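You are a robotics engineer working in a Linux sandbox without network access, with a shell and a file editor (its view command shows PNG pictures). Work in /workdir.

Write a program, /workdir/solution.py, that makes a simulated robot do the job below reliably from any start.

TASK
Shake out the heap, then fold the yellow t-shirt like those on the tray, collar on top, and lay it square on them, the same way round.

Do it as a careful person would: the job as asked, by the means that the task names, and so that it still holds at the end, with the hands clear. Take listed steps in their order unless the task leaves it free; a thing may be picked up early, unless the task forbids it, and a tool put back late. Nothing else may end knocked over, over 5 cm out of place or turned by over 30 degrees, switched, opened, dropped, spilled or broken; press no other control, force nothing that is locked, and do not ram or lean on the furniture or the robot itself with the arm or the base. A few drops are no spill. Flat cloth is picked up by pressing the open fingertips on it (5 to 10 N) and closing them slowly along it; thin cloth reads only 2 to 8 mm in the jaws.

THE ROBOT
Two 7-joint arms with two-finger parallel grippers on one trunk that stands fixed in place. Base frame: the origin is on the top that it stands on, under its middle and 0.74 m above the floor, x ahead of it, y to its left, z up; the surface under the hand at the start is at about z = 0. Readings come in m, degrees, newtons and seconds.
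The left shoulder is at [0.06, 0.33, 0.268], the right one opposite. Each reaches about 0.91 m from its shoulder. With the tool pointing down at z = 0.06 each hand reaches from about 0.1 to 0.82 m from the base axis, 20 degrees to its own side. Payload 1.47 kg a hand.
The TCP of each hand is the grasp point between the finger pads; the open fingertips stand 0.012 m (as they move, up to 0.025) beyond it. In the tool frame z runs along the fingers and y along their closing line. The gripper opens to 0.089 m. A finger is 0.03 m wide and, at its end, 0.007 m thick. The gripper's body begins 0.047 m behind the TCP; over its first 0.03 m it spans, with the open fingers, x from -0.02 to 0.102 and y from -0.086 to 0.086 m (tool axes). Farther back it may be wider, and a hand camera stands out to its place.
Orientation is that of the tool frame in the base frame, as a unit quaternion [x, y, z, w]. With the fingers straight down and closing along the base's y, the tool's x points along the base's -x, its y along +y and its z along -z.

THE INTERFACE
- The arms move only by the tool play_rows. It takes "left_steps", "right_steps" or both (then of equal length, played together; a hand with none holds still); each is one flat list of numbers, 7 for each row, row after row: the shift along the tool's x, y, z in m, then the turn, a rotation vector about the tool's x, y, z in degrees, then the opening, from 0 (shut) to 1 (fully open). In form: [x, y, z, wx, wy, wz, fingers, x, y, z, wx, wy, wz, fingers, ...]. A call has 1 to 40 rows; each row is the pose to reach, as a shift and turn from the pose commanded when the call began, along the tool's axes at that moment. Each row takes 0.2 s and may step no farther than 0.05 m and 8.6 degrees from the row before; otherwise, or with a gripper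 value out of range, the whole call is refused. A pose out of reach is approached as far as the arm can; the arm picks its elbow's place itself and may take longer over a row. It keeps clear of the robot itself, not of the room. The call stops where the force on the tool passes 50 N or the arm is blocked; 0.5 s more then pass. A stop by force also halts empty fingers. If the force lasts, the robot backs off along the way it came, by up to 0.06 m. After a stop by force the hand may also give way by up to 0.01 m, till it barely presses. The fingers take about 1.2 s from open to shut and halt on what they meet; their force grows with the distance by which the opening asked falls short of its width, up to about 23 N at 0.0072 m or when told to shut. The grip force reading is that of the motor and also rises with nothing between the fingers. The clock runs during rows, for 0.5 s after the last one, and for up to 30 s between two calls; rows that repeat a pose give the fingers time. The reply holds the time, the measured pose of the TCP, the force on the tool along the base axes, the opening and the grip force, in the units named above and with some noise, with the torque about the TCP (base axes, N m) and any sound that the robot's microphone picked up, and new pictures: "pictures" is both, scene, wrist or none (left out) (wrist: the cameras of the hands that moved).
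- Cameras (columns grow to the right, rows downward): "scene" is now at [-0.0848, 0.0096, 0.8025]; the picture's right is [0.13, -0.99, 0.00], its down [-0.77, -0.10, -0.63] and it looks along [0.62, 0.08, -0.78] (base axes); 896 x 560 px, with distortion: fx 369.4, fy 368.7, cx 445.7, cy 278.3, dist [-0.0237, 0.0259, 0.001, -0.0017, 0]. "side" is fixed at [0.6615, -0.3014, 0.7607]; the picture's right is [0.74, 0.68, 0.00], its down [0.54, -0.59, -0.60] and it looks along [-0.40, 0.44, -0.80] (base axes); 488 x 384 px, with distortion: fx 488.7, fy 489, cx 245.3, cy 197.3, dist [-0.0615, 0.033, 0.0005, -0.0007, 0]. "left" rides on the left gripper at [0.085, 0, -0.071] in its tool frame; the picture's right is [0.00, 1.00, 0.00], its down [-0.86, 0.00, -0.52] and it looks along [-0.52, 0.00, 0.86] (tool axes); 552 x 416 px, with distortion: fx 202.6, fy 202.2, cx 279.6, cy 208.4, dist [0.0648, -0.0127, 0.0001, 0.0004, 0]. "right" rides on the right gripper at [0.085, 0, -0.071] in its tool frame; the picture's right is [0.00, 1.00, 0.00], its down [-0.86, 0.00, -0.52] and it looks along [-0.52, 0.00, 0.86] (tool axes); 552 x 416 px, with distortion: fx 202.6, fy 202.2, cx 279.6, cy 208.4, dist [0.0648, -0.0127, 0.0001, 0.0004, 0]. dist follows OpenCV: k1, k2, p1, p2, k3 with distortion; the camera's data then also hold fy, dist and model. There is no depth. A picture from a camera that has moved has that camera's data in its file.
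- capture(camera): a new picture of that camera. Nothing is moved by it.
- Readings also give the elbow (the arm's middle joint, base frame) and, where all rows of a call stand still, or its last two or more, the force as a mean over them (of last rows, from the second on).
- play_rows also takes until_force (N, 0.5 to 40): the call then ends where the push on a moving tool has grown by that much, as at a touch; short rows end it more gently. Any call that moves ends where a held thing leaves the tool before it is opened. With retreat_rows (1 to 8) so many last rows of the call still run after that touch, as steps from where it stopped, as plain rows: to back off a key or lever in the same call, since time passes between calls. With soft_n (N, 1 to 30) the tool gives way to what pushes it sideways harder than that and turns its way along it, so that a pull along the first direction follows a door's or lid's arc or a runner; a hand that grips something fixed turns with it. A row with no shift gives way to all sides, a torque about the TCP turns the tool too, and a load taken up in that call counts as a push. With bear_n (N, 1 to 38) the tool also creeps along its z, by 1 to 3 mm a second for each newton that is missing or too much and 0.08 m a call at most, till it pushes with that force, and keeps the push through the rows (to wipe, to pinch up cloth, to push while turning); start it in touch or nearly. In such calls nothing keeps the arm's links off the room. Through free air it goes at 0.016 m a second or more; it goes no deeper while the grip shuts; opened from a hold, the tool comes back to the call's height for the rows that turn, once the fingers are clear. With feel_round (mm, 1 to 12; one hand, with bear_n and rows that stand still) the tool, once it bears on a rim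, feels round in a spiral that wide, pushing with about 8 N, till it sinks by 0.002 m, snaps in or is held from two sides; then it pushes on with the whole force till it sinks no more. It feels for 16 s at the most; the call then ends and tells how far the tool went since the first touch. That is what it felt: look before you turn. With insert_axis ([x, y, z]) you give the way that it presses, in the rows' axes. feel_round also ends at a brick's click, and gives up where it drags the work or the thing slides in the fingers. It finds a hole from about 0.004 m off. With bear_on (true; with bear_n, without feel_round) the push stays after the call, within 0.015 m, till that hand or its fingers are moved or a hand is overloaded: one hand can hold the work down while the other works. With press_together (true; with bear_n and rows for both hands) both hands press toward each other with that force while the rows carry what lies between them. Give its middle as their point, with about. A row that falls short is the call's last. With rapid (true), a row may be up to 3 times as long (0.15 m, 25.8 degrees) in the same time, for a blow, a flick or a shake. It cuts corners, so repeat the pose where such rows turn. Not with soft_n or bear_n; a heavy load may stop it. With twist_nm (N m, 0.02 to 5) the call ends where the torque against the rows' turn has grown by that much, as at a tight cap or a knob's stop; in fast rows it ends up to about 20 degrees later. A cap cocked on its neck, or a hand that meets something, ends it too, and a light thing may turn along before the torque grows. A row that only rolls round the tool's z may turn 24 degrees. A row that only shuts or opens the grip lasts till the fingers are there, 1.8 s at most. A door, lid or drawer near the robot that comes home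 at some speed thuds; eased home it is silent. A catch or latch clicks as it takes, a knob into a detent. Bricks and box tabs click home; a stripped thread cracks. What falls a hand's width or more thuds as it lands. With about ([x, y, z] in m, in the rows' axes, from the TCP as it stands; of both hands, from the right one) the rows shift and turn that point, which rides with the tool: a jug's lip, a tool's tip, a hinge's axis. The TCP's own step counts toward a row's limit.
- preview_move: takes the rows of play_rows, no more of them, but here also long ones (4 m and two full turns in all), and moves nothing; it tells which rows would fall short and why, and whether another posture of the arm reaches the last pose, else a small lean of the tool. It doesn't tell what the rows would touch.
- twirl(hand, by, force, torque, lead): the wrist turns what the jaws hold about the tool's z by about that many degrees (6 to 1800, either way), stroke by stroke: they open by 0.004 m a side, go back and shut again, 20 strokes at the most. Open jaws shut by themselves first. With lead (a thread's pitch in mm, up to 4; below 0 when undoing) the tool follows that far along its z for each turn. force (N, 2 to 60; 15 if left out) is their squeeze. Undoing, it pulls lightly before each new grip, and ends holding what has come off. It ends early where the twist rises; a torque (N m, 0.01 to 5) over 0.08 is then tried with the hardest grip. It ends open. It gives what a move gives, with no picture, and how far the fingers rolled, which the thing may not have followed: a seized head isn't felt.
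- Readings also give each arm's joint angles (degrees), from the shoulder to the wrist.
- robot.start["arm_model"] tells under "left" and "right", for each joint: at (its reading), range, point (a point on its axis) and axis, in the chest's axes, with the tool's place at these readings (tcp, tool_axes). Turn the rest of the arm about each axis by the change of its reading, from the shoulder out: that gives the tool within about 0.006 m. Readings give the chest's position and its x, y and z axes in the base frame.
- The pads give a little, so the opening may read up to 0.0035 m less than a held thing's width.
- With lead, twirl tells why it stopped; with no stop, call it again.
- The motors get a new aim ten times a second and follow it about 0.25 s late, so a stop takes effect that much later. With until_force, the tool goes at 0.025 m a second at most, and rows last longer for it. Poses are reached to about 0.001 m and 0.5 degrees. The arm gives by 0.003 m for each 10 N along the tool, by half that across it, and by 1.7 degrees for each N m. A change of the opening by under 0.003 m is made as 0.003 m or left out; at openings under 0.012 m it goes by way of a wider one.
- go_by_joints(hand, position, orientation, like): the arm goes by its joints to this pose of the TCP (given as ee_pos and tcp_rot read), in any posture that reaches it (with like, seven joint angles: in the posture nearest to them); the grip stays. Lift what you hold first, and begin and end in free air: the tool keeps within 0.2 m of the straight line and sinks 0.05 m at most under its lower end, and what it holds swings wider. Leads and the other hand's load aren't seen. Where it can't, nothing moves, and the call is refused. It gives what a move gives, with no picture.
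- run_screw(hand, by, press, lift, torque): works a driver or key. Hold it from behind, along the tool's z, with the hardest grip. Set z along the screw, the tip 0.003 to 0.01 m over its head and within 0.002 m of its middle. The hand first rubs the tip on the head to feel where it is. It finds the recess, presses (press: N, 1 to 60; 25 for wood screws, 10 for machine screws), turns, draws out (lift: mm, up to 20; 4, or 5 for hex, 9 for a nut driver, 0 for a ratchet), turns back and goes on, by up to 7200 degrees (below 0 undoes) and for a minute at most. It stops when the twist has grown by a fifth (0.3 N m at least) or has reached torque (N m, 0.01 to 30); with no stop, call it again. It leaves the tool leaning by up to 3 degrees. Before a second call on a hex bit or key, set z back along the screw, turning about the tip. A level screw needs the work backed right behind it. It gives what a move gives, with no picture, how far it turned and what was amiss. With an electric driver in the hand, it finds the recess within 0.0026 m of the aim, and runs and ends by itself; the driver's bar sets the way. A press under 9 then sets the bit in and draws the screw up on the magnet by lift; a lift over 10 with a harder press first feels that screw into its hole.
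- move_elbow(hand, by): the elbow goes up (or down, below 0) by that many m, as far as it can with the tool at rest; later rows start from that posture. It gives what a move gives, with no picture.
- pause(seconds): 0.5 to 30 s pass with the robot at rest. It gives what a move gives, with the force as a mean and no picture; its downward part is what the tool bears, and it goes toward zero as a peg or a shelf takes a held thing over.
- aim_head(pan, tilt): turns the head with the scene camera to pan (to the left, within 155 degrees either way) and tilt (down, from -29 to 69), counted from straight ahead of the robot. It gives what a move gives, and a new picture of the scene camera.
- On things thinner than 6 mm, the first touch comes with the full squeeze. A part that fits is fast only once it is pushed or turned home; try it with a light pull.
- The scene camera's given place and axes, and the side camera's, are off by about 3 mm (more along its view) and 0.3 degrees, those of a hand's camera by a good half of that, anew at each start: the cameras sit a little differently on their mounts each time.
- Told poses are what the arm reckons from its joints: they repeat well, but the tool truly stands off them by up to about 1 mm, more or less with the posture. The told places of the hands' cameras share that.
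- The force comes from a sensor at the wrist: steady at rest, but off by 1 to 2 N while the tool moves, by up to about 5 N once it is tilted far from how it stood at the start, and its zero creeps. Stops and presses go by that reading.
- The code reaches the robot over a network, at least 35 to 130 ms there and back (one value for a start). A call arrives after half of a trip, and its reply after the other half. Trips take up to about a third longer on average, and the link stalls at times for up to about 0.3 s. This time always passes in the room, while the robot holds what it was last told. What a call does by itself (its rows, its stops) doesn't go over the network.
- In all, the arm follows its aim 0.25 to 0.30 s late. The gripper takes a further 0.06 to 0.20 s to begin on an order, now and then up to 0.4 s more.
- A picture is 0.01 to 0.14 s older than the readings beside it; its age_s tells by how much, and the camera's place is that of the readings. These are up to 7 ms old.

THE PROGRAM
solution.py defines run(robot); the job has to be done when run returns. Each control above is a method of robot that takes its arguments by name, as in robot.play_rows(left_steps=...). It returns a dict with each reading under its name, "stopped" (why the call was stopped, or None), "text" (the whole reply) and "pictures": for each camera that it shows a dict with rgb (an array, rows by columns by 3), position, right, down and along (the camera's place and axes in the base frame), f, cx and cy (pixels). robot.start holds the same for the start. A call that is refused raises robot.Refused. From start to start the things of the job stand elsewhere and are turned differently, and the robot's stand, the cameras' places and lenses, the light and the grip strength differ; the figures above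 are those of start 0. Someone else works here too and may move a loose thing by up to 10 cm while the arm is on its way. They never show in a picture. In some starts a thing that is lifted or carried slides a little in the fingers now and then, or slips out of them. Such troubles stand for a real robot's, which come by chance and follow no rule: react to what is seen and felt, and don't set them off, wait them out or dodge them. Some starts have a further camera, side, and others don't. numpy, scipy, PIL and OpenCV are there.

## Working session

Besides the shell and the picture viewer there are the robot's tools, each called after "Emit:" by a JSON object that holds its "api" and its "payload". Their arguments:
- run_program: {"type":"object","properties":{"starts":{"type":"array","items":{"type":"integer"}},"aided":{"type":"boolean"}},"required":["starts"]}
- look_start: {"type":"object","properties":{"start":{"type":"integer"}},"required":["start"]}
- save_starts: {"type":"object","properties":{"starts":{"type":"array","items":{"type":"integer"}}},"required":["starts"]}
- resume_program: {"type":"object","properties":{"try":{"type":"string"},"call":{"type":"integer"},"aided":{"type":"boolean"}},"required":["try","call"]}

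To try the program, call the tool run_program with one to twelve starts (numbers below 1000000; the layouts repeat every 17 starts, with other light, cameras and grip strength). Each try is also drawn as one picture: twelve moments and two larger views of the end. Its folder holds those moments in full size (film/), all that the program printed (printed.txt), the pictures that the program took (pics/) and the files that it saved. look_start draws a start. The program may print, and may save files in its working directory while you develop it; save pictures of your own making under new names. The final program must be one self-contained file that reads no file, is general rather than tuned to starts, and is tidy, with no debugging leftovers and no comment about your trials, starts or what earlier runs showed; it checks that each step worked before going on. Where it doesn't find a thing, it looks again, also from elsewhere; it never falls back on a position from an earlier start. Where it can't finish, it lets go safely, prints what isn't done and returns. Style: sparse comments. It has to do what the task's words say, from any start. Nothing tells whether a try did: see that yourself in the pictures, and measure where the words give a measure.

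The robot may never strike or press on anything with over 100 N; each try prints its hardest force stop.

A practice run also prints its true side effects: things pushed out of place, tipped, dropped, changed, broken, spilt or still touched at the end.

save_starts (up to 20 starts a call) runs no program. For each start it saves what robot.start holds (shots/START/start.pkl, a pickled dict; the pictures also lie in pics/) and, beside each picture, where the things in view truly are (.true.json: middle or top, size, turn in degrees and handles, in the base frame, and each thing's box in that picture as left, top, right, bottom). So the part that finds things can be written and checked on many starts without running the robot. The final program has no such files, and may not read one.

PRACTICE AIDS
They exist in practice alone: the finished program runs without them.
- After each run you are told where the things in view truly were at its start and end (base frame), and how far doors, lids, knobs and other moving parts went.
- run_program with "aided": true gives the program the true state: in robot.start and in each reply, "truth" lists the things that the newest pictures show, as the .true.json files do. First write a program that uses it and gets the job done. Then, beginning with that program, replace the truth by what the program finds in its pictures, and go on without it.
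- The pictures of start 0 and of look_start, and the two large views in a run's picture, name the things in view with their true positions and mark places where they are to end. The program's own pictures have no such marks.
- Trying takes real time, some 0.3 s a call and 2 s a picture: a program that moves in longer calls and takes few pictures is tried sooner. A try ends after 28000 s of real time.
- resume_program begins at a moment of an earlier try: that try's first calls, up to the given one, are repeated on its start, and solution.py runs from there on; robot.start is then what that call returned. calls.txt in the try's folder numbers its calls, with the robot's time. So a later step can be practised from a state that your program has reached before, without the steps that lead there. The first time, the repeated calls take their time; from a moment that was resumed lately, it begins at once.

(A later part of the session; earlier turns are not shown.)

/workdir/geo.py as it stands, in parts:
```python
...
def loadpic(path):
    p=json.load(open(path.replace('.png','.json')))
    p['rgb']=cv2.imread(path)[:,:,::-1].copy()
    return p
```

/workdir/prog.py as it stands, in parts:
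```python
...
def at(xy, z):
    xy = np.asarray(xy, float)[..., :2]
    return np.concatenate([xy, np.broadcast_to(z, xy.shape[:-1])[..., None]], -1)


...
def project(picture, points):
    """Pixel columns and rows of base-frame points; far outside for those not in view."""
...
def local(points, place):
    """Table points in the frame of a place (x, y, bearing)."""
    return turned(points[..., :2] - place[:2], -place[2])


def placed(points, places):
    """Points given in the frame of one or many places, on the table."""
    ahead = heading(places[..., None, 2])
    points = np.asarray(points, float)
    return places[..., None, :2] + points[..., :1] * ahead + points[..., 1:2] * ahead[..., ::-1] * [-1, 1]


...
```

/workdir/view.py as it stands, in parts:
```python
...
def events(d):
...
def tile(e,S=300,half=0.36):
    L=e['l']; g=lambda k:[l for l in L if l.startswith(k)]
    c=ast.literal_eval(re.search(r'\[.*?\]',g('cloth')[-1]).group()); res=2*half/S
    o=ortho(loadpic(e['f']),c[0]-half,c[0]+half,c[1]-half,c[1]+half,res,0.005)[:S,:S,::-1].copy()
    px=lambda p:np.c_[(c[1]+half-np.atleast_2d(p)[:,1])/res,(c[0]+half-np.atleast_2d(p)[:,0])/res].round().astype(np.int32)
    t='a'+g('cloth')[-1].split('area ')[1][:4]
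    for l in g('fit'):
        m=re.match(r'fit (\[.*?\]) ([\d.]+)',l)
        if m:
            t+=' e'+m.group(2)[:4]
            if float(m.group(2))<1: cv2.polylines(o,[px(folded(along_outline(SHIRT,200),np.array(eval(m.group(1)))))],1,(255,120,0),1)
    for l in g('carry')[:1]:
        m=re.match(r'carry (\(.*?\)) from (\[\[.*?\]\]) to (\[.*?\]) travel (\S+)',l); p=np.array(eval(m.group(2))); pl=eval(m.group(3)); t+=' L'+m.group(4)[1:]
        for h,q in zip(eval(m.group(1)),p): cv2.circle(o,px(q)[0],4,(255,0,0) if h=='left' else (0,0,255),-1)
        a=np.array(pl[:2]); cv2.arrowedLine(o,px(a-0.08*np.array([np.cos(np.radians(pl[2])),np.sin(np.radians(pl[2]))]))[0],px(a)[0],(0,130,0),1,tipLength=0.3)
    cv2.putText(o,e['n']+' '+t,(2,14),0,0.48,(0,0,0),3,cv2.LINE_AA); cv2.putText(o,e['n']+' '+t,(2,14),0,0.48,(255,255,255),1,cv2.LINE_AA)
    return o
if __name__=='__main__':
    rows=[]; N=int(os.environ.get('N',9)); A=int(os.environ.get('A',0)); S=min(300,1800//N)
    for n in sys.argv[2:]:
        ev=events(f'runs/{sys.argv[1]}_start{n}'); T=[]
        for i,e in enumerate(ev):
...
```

View /workdir/pics/t.png

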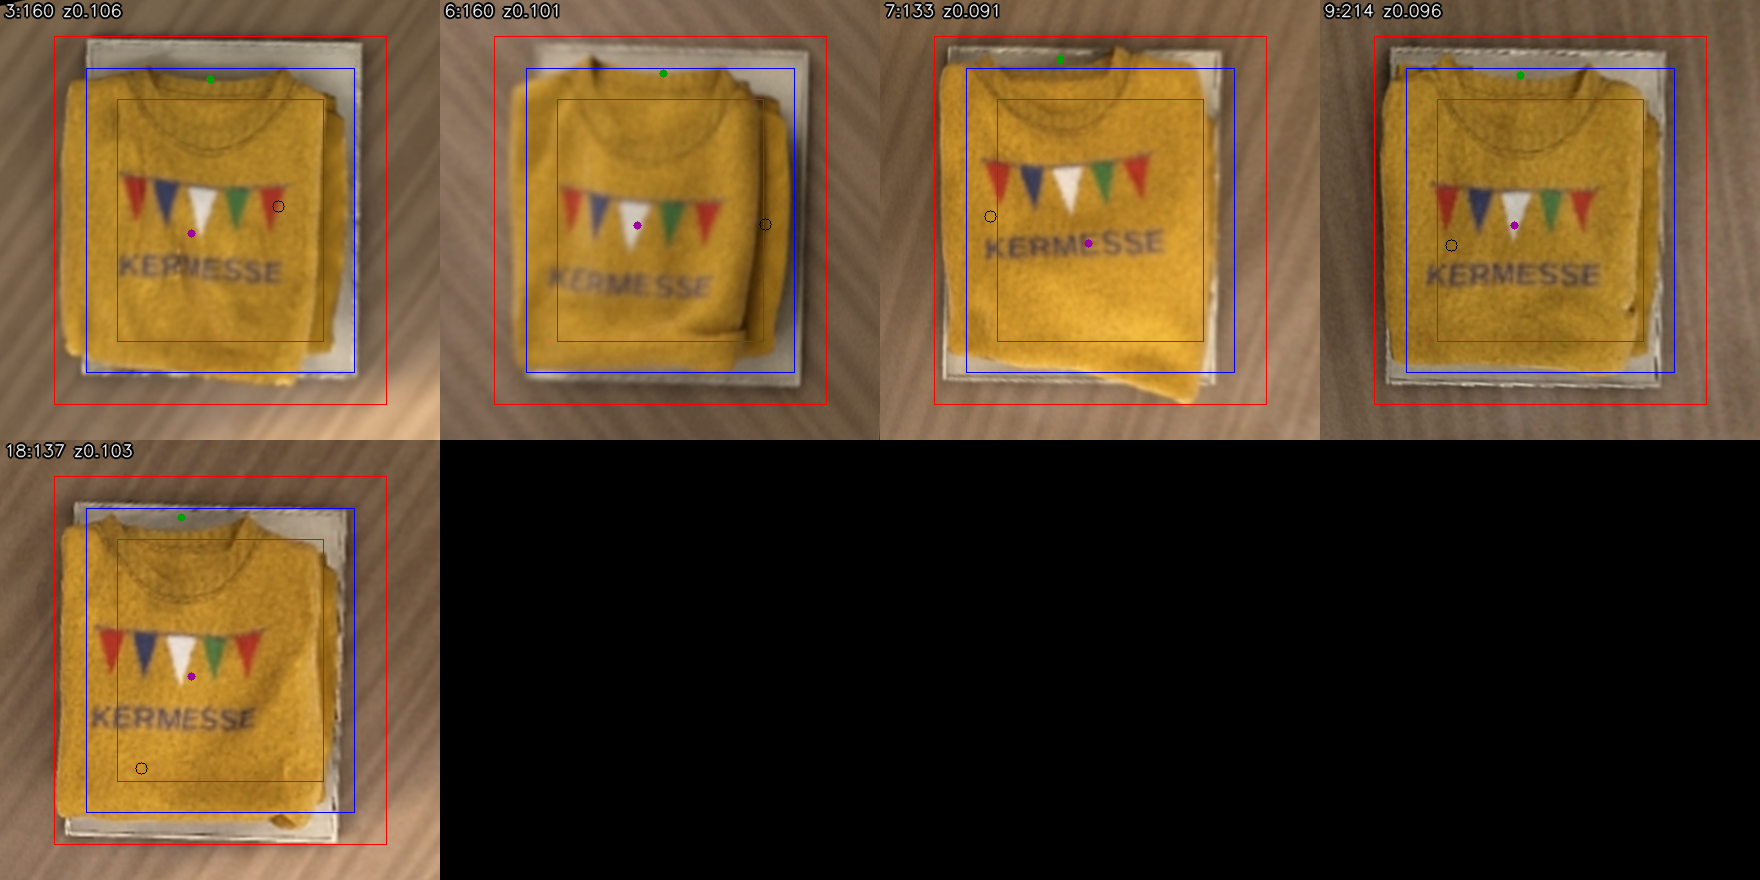

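```bash
cd /workdir; cat > late.py <<'EOF'
"""late.py RUN starts: per start: flat look, halved, hanging, packet (top views in the print's frame)"""
import sys,re,cv2,numpy as np,os
from geo import loadpic
from prog import *
from view import events,tile
S=300
def top(e,h):
    p=loadpic(e['f']); p={x:np.array(v) if isinstance(v,list) else v for x,v in p.items()}
    pl=np.array(eval(re.search(r'bunting (\[.*?\])',[l for l in e['l'] if l.startswith('cloth')][0]).group(1))); cell=0.46/S
    g=(S/2-np.moveaxis(np.indices((S,S)),0,-1))*cell
    o=cv2.remap(p['rgb'],project(p,at(placed(g.reshape(-1,2),pl).reshape(S,S,2),h)),None,cv2.INTER_CUBIC)[...,::-1].copy()
    px=lambda q:(S/2-local(np.array(q),pl)[::-1]/cell).round().astype(int)
    t=e['n']
    for y in [t for t in eval(e['l'][0].split(' ',4)[4]) if t[0]=='yellow']:
        t+=' z%.3f'%y[4]
        for q,c in zip(y[1],'HHSS'): cv2.putText(o,c,px(q)+[-4,4],0,0.4,(200,0,200),1)
    for l in e['l']:
        if l.startswith('carry'):
            for q in eval(re.search(r'from (\[\[.*?\]\])',l).group(1)): cv2.circle(o,px(q),3,(255,0,0),-1)
    cv2.putText(o,t,(2,14),0,0.5,(0,0,0),3,cv2.LINE_AA); cv2.putText(o,t,(2,14),0,0.5,(255,255,255),1,cv2.LINE_AA); return o
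def hang(e): return cv2.resize(cv2.imread(e['f'])[:480,208:688],(S,S),interpolation=cv2.INTER_AREA)
if __name__=='__main__':
    rows=[]
    for n in sys.argv[2:]:
        ev=events(f'runs/{sys.argv[1]}_start{n}'); k=[i for i,e in enumerate(ev) if 'step waist\n' in e['l']][int(os.environ.get('I',-1))]
        T=[tile(ev[k],S,0.33)]; cv2.putText(T[0],n,(2,S-6),0,0.7,(0,0,255),2)
        for i,e in enumerate(ev[k+1:],k+1):
            if 'scene' not in e['f'] and any(l.startswith('cloth') for l in e['l']): T.append(top(e,0.014))
            elif 'scene' in e['f'] and len(e['l'])>1 and e['l'][1].startswith('    '): T.append(hang(e))
        T=T[:6]; rows.append(np.hstack(T+[T[0]*0]*(6-len(T))))
    cv2.imwrite('pics/t.png',np.vstack(rows))
EOF
python3 late.py 025 3 6 7 9
```

```text
(no output)
```

View /workdir/pics/t.png

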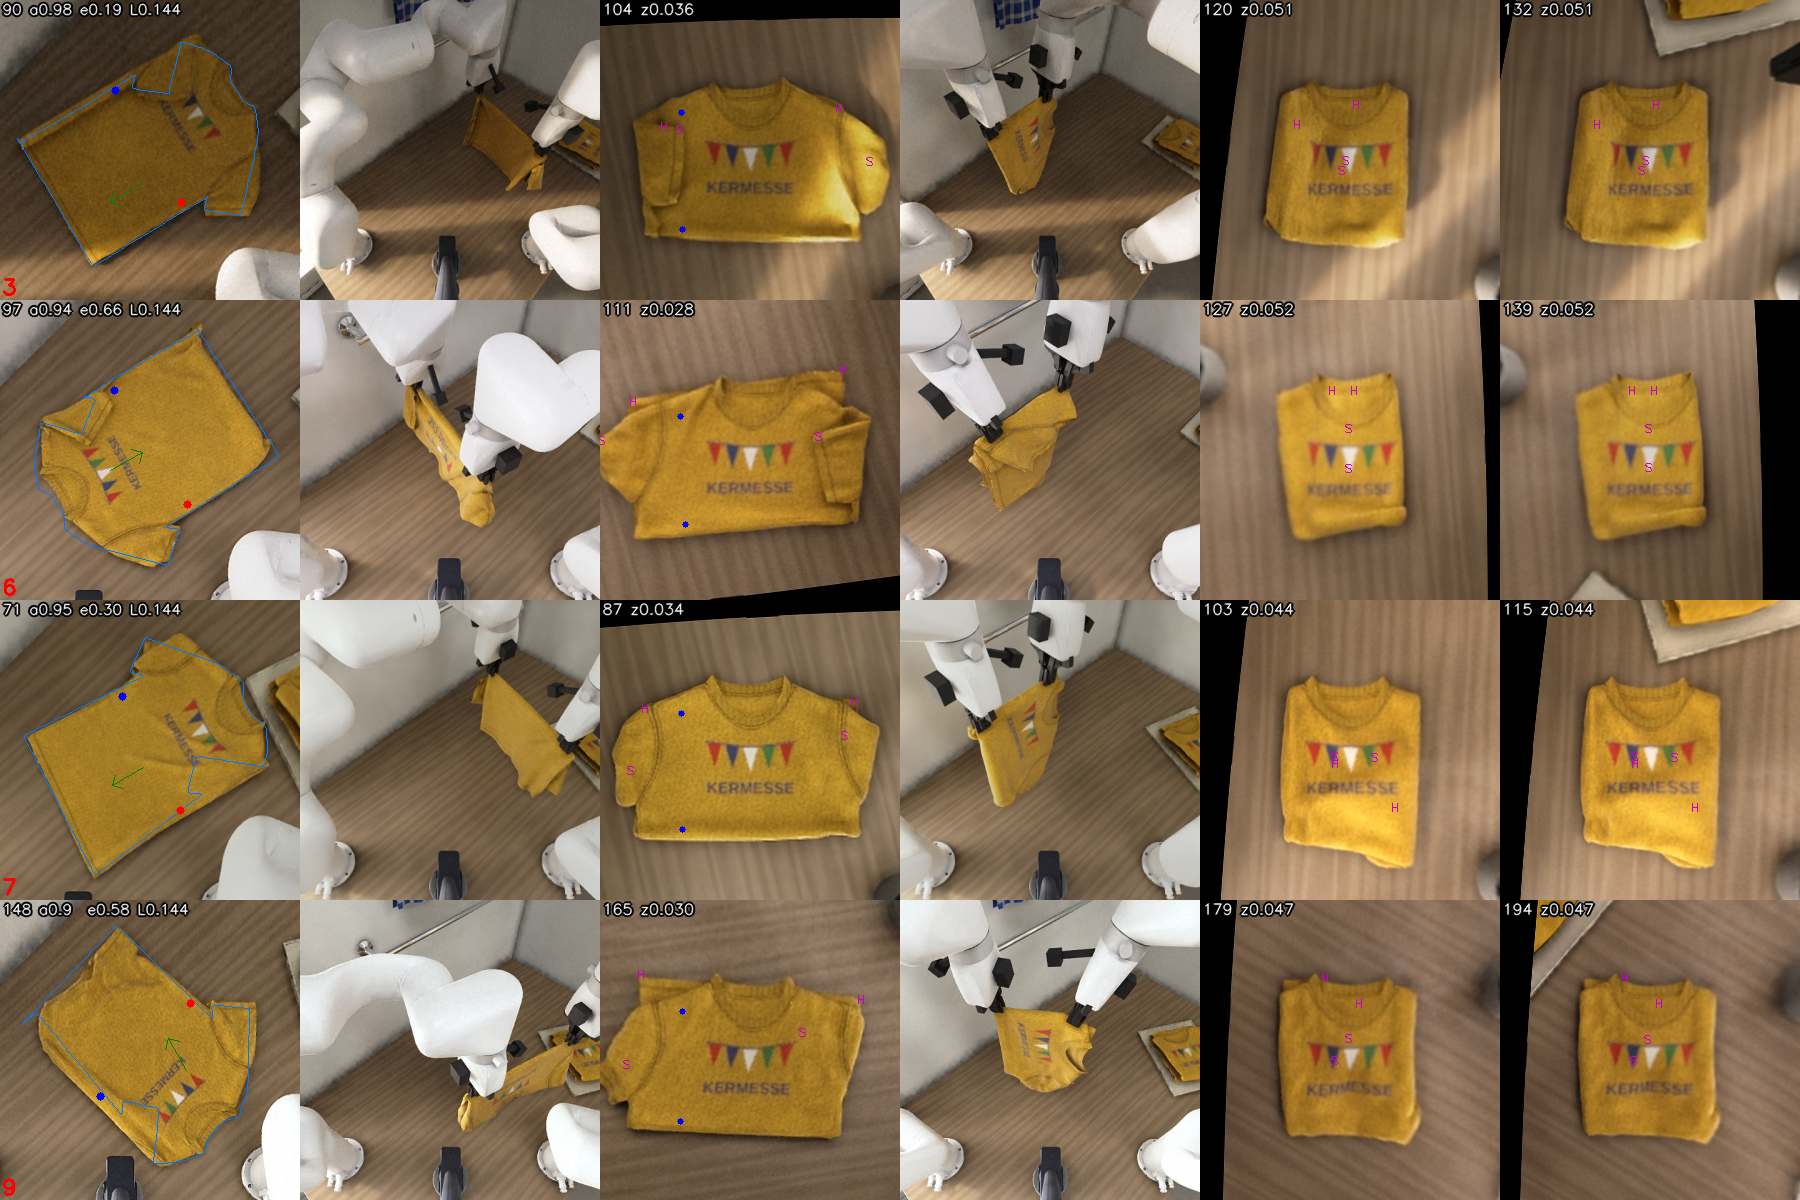

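```bash
cd /workdir; python3 late.py 025 11 15 18 22 25
```

```text
(no output)
```

View /workdir/pics/t.png

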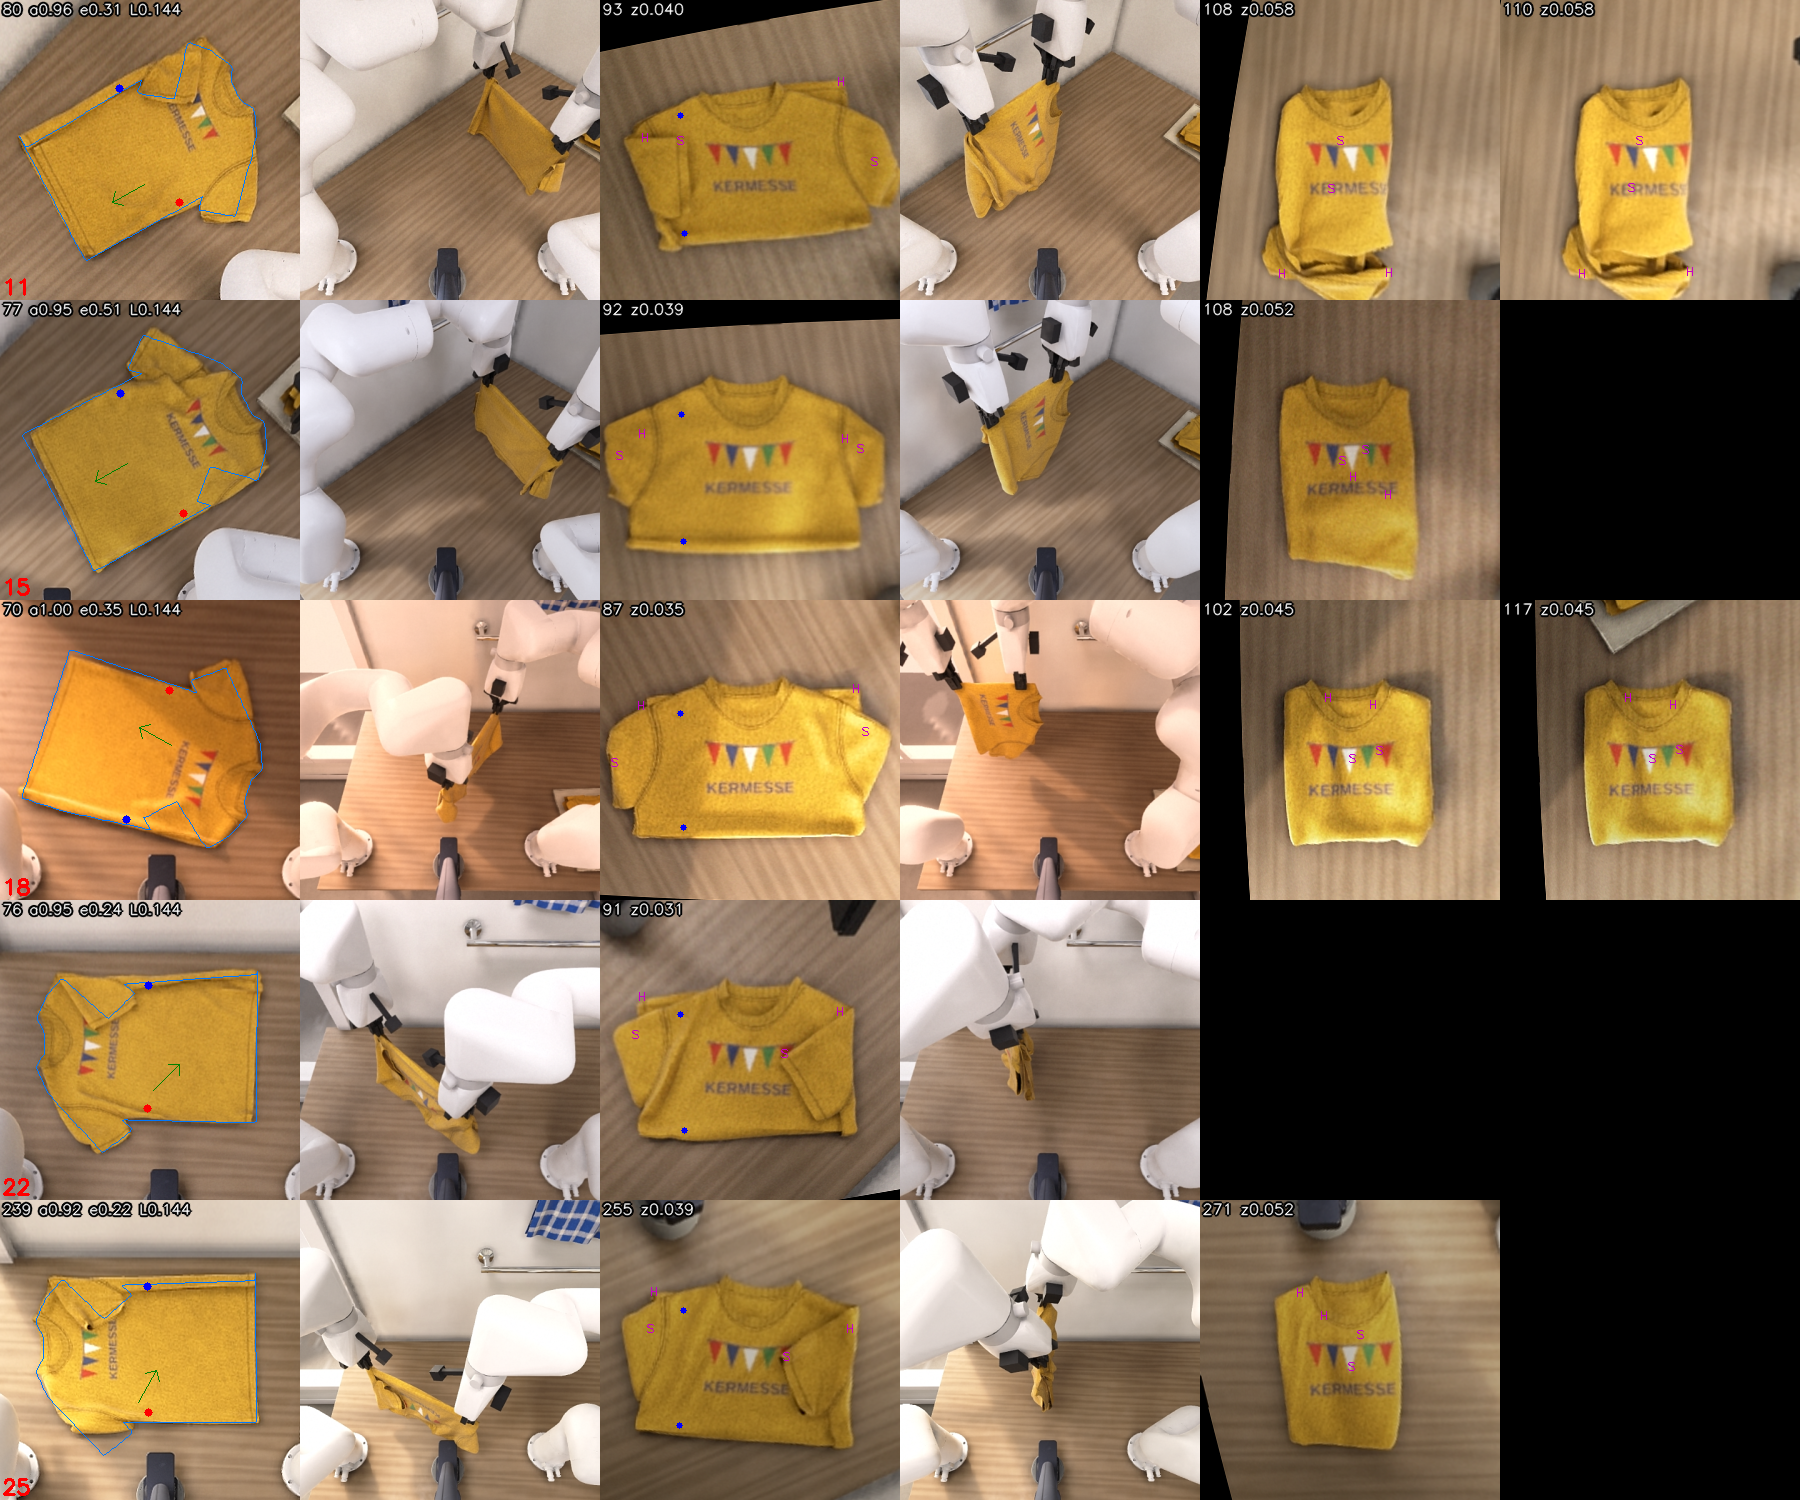

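```bash
cd /workdir && wc -l src/* && cat src/a_base.py src/b_see.py
```

```text
   73 src/a_base.py
  135 src/b_see.py
   68 src/c_arm.py
  131 src/d_room.py
  160 src/e_plan.py
  192 src/f_arms.py
  189 src/g_carry.py
  197 src/h_shirt.py
  500 src/i_job.py
 1645 total
"""Shake out a t-shirt, fold it like those on the tray and lay it on them."""
import collections
import itertools

import cv2
import numpy as np
from scipy import ndimage, optimize
from scipy.spatial.transform import Rotation

HANDS = ("left", "right")
OTHER = {"left": "right", "right": "left"}
SIDE = {"left": 1, "right": -1}
UP = np.array([0.0, 0.0, 1.0])
INFEASIBLE = 200
TRAVEL_HEIGHT = 0.15


class Setback(Exception):
    """A step did not work out; the shirt has to be looked at anew."""


class Missed(Setback):
    """The shirt was not taken up, so it still has the shape that it had."""


class Hopeless(Exception):
    """The job cannot be finished."""


def log(*a): open("log.txt", "a").write(" ".join(str(np.round(x, 3).tolist() if isinstance(x, (np.ndarray, float)) else x) for x in a) + "\n")  # DEV


def norm(v):
    return np.linalg.norm(v, axis=-1)


def dot(a, b):
    return (a * b).sum(-1)


def unit(v):
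    return v / np.maximum(norm(v), 1e-9)[..., None]


def heading(degrees):
    return np.stack([np.cos(np.radians(degrees)), np.sin(np.radians(degrees))], -1)


def bearing(v):
    return np.degrees(np.arctan2(v[..., 1], v[..., 0]))


def wrap(degrees):
    return (degrees + 180) % 360 - 180


def at(xy, z):
    xy = np.asarray(xy, float)[..., :2]
    return np.concatenate([xy, np.broadcast_to(z, xy.shape[:-1])[..., None]], -1)


def turned(points, degrees):
    c, s = heading(degrees)
    return np.asarray(points) @ np.array([[c, s], [-s, c]])


def short_of(value, limit):
    return np.maximum(limit - value, 0)


def segment_distance(points, a, b):
    t = np.clip(dot(points - a, b - a) / dot(b - a, b - a), 0, 1)
    return norm(points - a - t[..., None] * (b - a))


# ---------------------------------------------------------------- pictures

def project(picture, points):
    """Pixel columns and rows of base-frame points; far outside for those not in view."""
    rays = points - picture["position"]
    depth = rays @ picture["along"]
    x, y = (rays @ picture[axis] / np.maximum(depth, 1e-3) for axis in ("right", "down"))
    k1, k2, p1, p2, k3 = picture.get("dist", [0] * 5)
    r2 = x * x + y * y
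    radial = np.polyval([k3, k2, k1, 1], np.minimum(r2, 3.5))
    pixels = np.stack([(x * radial + 2 * p1 * x * y + p2 * (r2 + 2 * x * x)) * picture["f"] + picture["cx"],
                       (y * radial + p1 * (r2 + 2 * y * y) + 2 * p2 * x * y) * picture.get("fy", picture["f"])
                       + picture["cy"]], -1)
    return np.where(((depth > 0.01) & (r2 < 3.5))[..., None], pixels, -1e4).astype(np.float32)


def sample(image, pixels):
    """Values of an image at an array of pixels, not a number outside it."""
    return cv2.remap(image, pixels.astype(np.float32), None, cv2.INTER_LINEAR, borderValue=[np.nan] * 3)


def colours(picture):
    """Logarithms of red over green, of blue over green, and of the brightness."""
    red, green, blue = cv2.split(np.log(cv2.GaussianBlur(picture["rgb"].astype(np.float32), (0, 0), 0.7) + 4))
    return cv2.merge([red - green, blue - green, green])


def find_table_edge(picture, facings, depths):
    """How clear the straight edge is at which the wood ends, its bearing and its distance."""
    tints = colours(picture)
    warmth = cv2.GaussianBlur(tints[..., 0] - tints[..., 1], (0, 0), 1.0)
    depths, sideways = np.arange(*depths, 0.004), np.arange(-1.1, 1.1, 0.01)

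    def edge(facing):
        points = depths[:, None, None] * heading(facing) + sideways[:, None] * heading(facing - 90)
        s = sample(warmth, project(picture, at(points, 0)))
        step = np.minimum(s[:-6] - s[6:], 2 * np.minimum(s[2:-4] - s[4:-2], 0.15))
        clarity = np.nan_to_num(np.clip(step, -0.1, 0.3)).sum(1) * 0.01
        return clarity.max(), facing, depths[3 + clarity.argmax()]

    rough = max(map(edge, facings))[1]
    return max(map(edge, rough + np.arange(-1.5, 1.6, 0.25)))


class View:
    """A picture redrawn as if seen from straight above, for things at a given height."""

    def __init__(self, picture, centre, half, height, cell=0.002):
        self.picture, self.height, self.cell = picture, height, cell
        self.origin = np.asarray(centre[:2], float) - half
        count = int(2 * half / cell)
        self.points = self.origin + cell * np.stack(np.meshgrid(np.arange(count), np.arange(count)), -1)
        tints = colours(picture)
        redness, blueness = tints[..., 0], tints[..., 1]
        wood = blueness[(redness > 0.14) & (blueness > -0.6) & (blueness < -0.1)]
        limit = (np.median(wood) if wood.size > 500 else -0.29) - 0.33
        self.tints = sample(tints, project(picture, at(self.points, height)))
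        redness, blueness, brightness = cv2.split(self.tints)
        self.yellow = (blueness < limit) & (redness > -0.05) & (redness < 0.85) & (brightness > 3)
        self.wood = (np.abs(blueness - limit - 0.33) < 0.15) & (redness > 0.12)

    def pixels(self, points):
        return (points - self.origin) / self.cell

    def values(self, image, points):
        return sample(image.astype(np.float32), self.pixels(points).reshape(-1, points.shape[-2], 2)).reshape(
            points.shape[:-1] + image.shape[2:])

    def covered(self, corners):
        """What a convex body with these corners hides."""
        eye = np.asarray(self.picture["position"])
        shadow = eye + (corners - eye) * (eye[2] - self.height) / (eye[2] - corners[:, 2:])
        mask = np.zeros(self.yellow.shape, np.uint8)
        return cv2.fillConvexPoly(mask, cv2.convexHull(self.pixels(shadow[:, :2]).round().astype(np.int32)), 1) > 0

    def blobs(self, ignore=False, least=0.004):
        """Masks of the yellow things, largest first."""
        mask = ndimage.binary_opening(self.yellow & ~np.asarray(ignore), np.ones((3, 3)))
        labels, count = ndimage.label(ndimage.binary_fill_holes(ndimage.binary_closing(mask, iterations=2)))
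        areas = np.bincount(labels.ravel(), minlength=count + 1)[1:] * self.cell ** 2
        return [labels == k + 1 for k in np.argsort(-areas) if areas[k] > least]


FLAGS = np.array([[0.002, 0.056], [-0.001, 0.028], [-0.003, 0], [-0.001, -0.028], [0.002, -0.056]])
FLAG_TINTS = np.array([[0.6, 0.6, -0.6], [-0.3, 1.0, -0.6], [-0.22, 0.95, 0.2], [-0.45, 0.45, -0.25], [0.6, 0.6, -0.6]])


def find_bunting(view, mask):
    """The place of the print's row of flags, pointing to the collar, and how well each flag is seen."""
    tints = np.nan_to_num(view.tints - np.nanmedian(view.tints[mask], axis=0))
    tints[..., 2] -= cv2.medianBlur(np.clip(tints[..., 2] * 60 + 128, 0, 255).astype(np.uint8), 21) / 60 - 128 / 60
    inside = ndimage.binary_erosion(mask, iterations=2)
    likeness = []
    for tint in FLAG_TINTS:
        amount = tints @ tint / (tint @ tint)
        stray = norm(tints - amount[..., None] * tint) / norm(tint)
        likeness.append(cv2.GaussianBlur((np.clip(amount - 1.5 * stray, 0, 0.6) * inside).astype(np.float32), (0, 0), 1.5))

    def score(places):
        flags = placed(FLAGS, places)
        return np.hstack([np.sqrt(np.nan_to_num(view.values(image, flags[:, k:k + 1])) / 0.45)
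                          for k, image in enumerate(likeness)])

    seeds = [(view.points[point], k) for k, image in enumerate(likeness[:4]) for point in strongest(image)]
    places = np.array([np.r_[point - turned(FLAGS[k], angle), angle] for point, k in seeds for angle in range(0, 360, 5)])
    best = places[score(places).mean(1).argmax()]
    places = best + np.array(list(itertools.product(*[np.linspace(-0.005, 0.005, 11)] * 2, range(-5, 6))))
    scores = score(places).mean(1)
    best = places[scores > scores.max() - 0.01].mean(0)
    return best, score(best[None])[0]


def strongest(image, count=3):
    peaks = np.argwhere(image == ndimage.maximum_filter(image, 7))
    return [tuple(peak) for peak in peaks[np.argsort(-image[tuple(peaks.T)])[:count]]]


def find_tray(picture, guess, reach=0.03):
    """The place of the tray's rim near a guess, and how clearly it stands out from the wood."""
    view = View(picture, guess, 0.25, 0.011, 0.001)
    paleness = cv2.GaussianBlur(np.clip(view.tints[..., 2], 3.3, None) - 2 * view.tints[..., 0], (0, 0), 0.8)
    paleness[view.yellow] = np.nan
    run, ones = np.linspace(-0.92, 0.92, 24), np.ones(24)
    edges = np.array([np.c_[ones, run], np.c_[-ones, run], np.c_[run, ones], np.c_[run, -ones]]).reshape(-1, 2)
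    inner, outer = (edges * (TRAY_HALF + margin) for margin in (-0.0025, 0.0025))
    best = np.asarray(guess, float)
    for shift, turn in ((reach, 260 * reach), (0.004, 1.5)):
        places = best + np.array(list(itertools.product(*[np.linspace(-shift, shift, 17)] * 2, np.linspace(-turn, turn, 13))))
        steps = view.values(paleness, placed(inner, places)) - view.values(paleness, placed(outer, places))
        scores = np.nan_to_num(np.tanh(steps / 0.45)).reshape(len(places), 4, -1).mean(-1)
        k = (scores.sum(1) - 4 * norm(places[:, :2] - best[:2])).argmax()
        best, sides = places[k], scores[k]
    return best, sides
```

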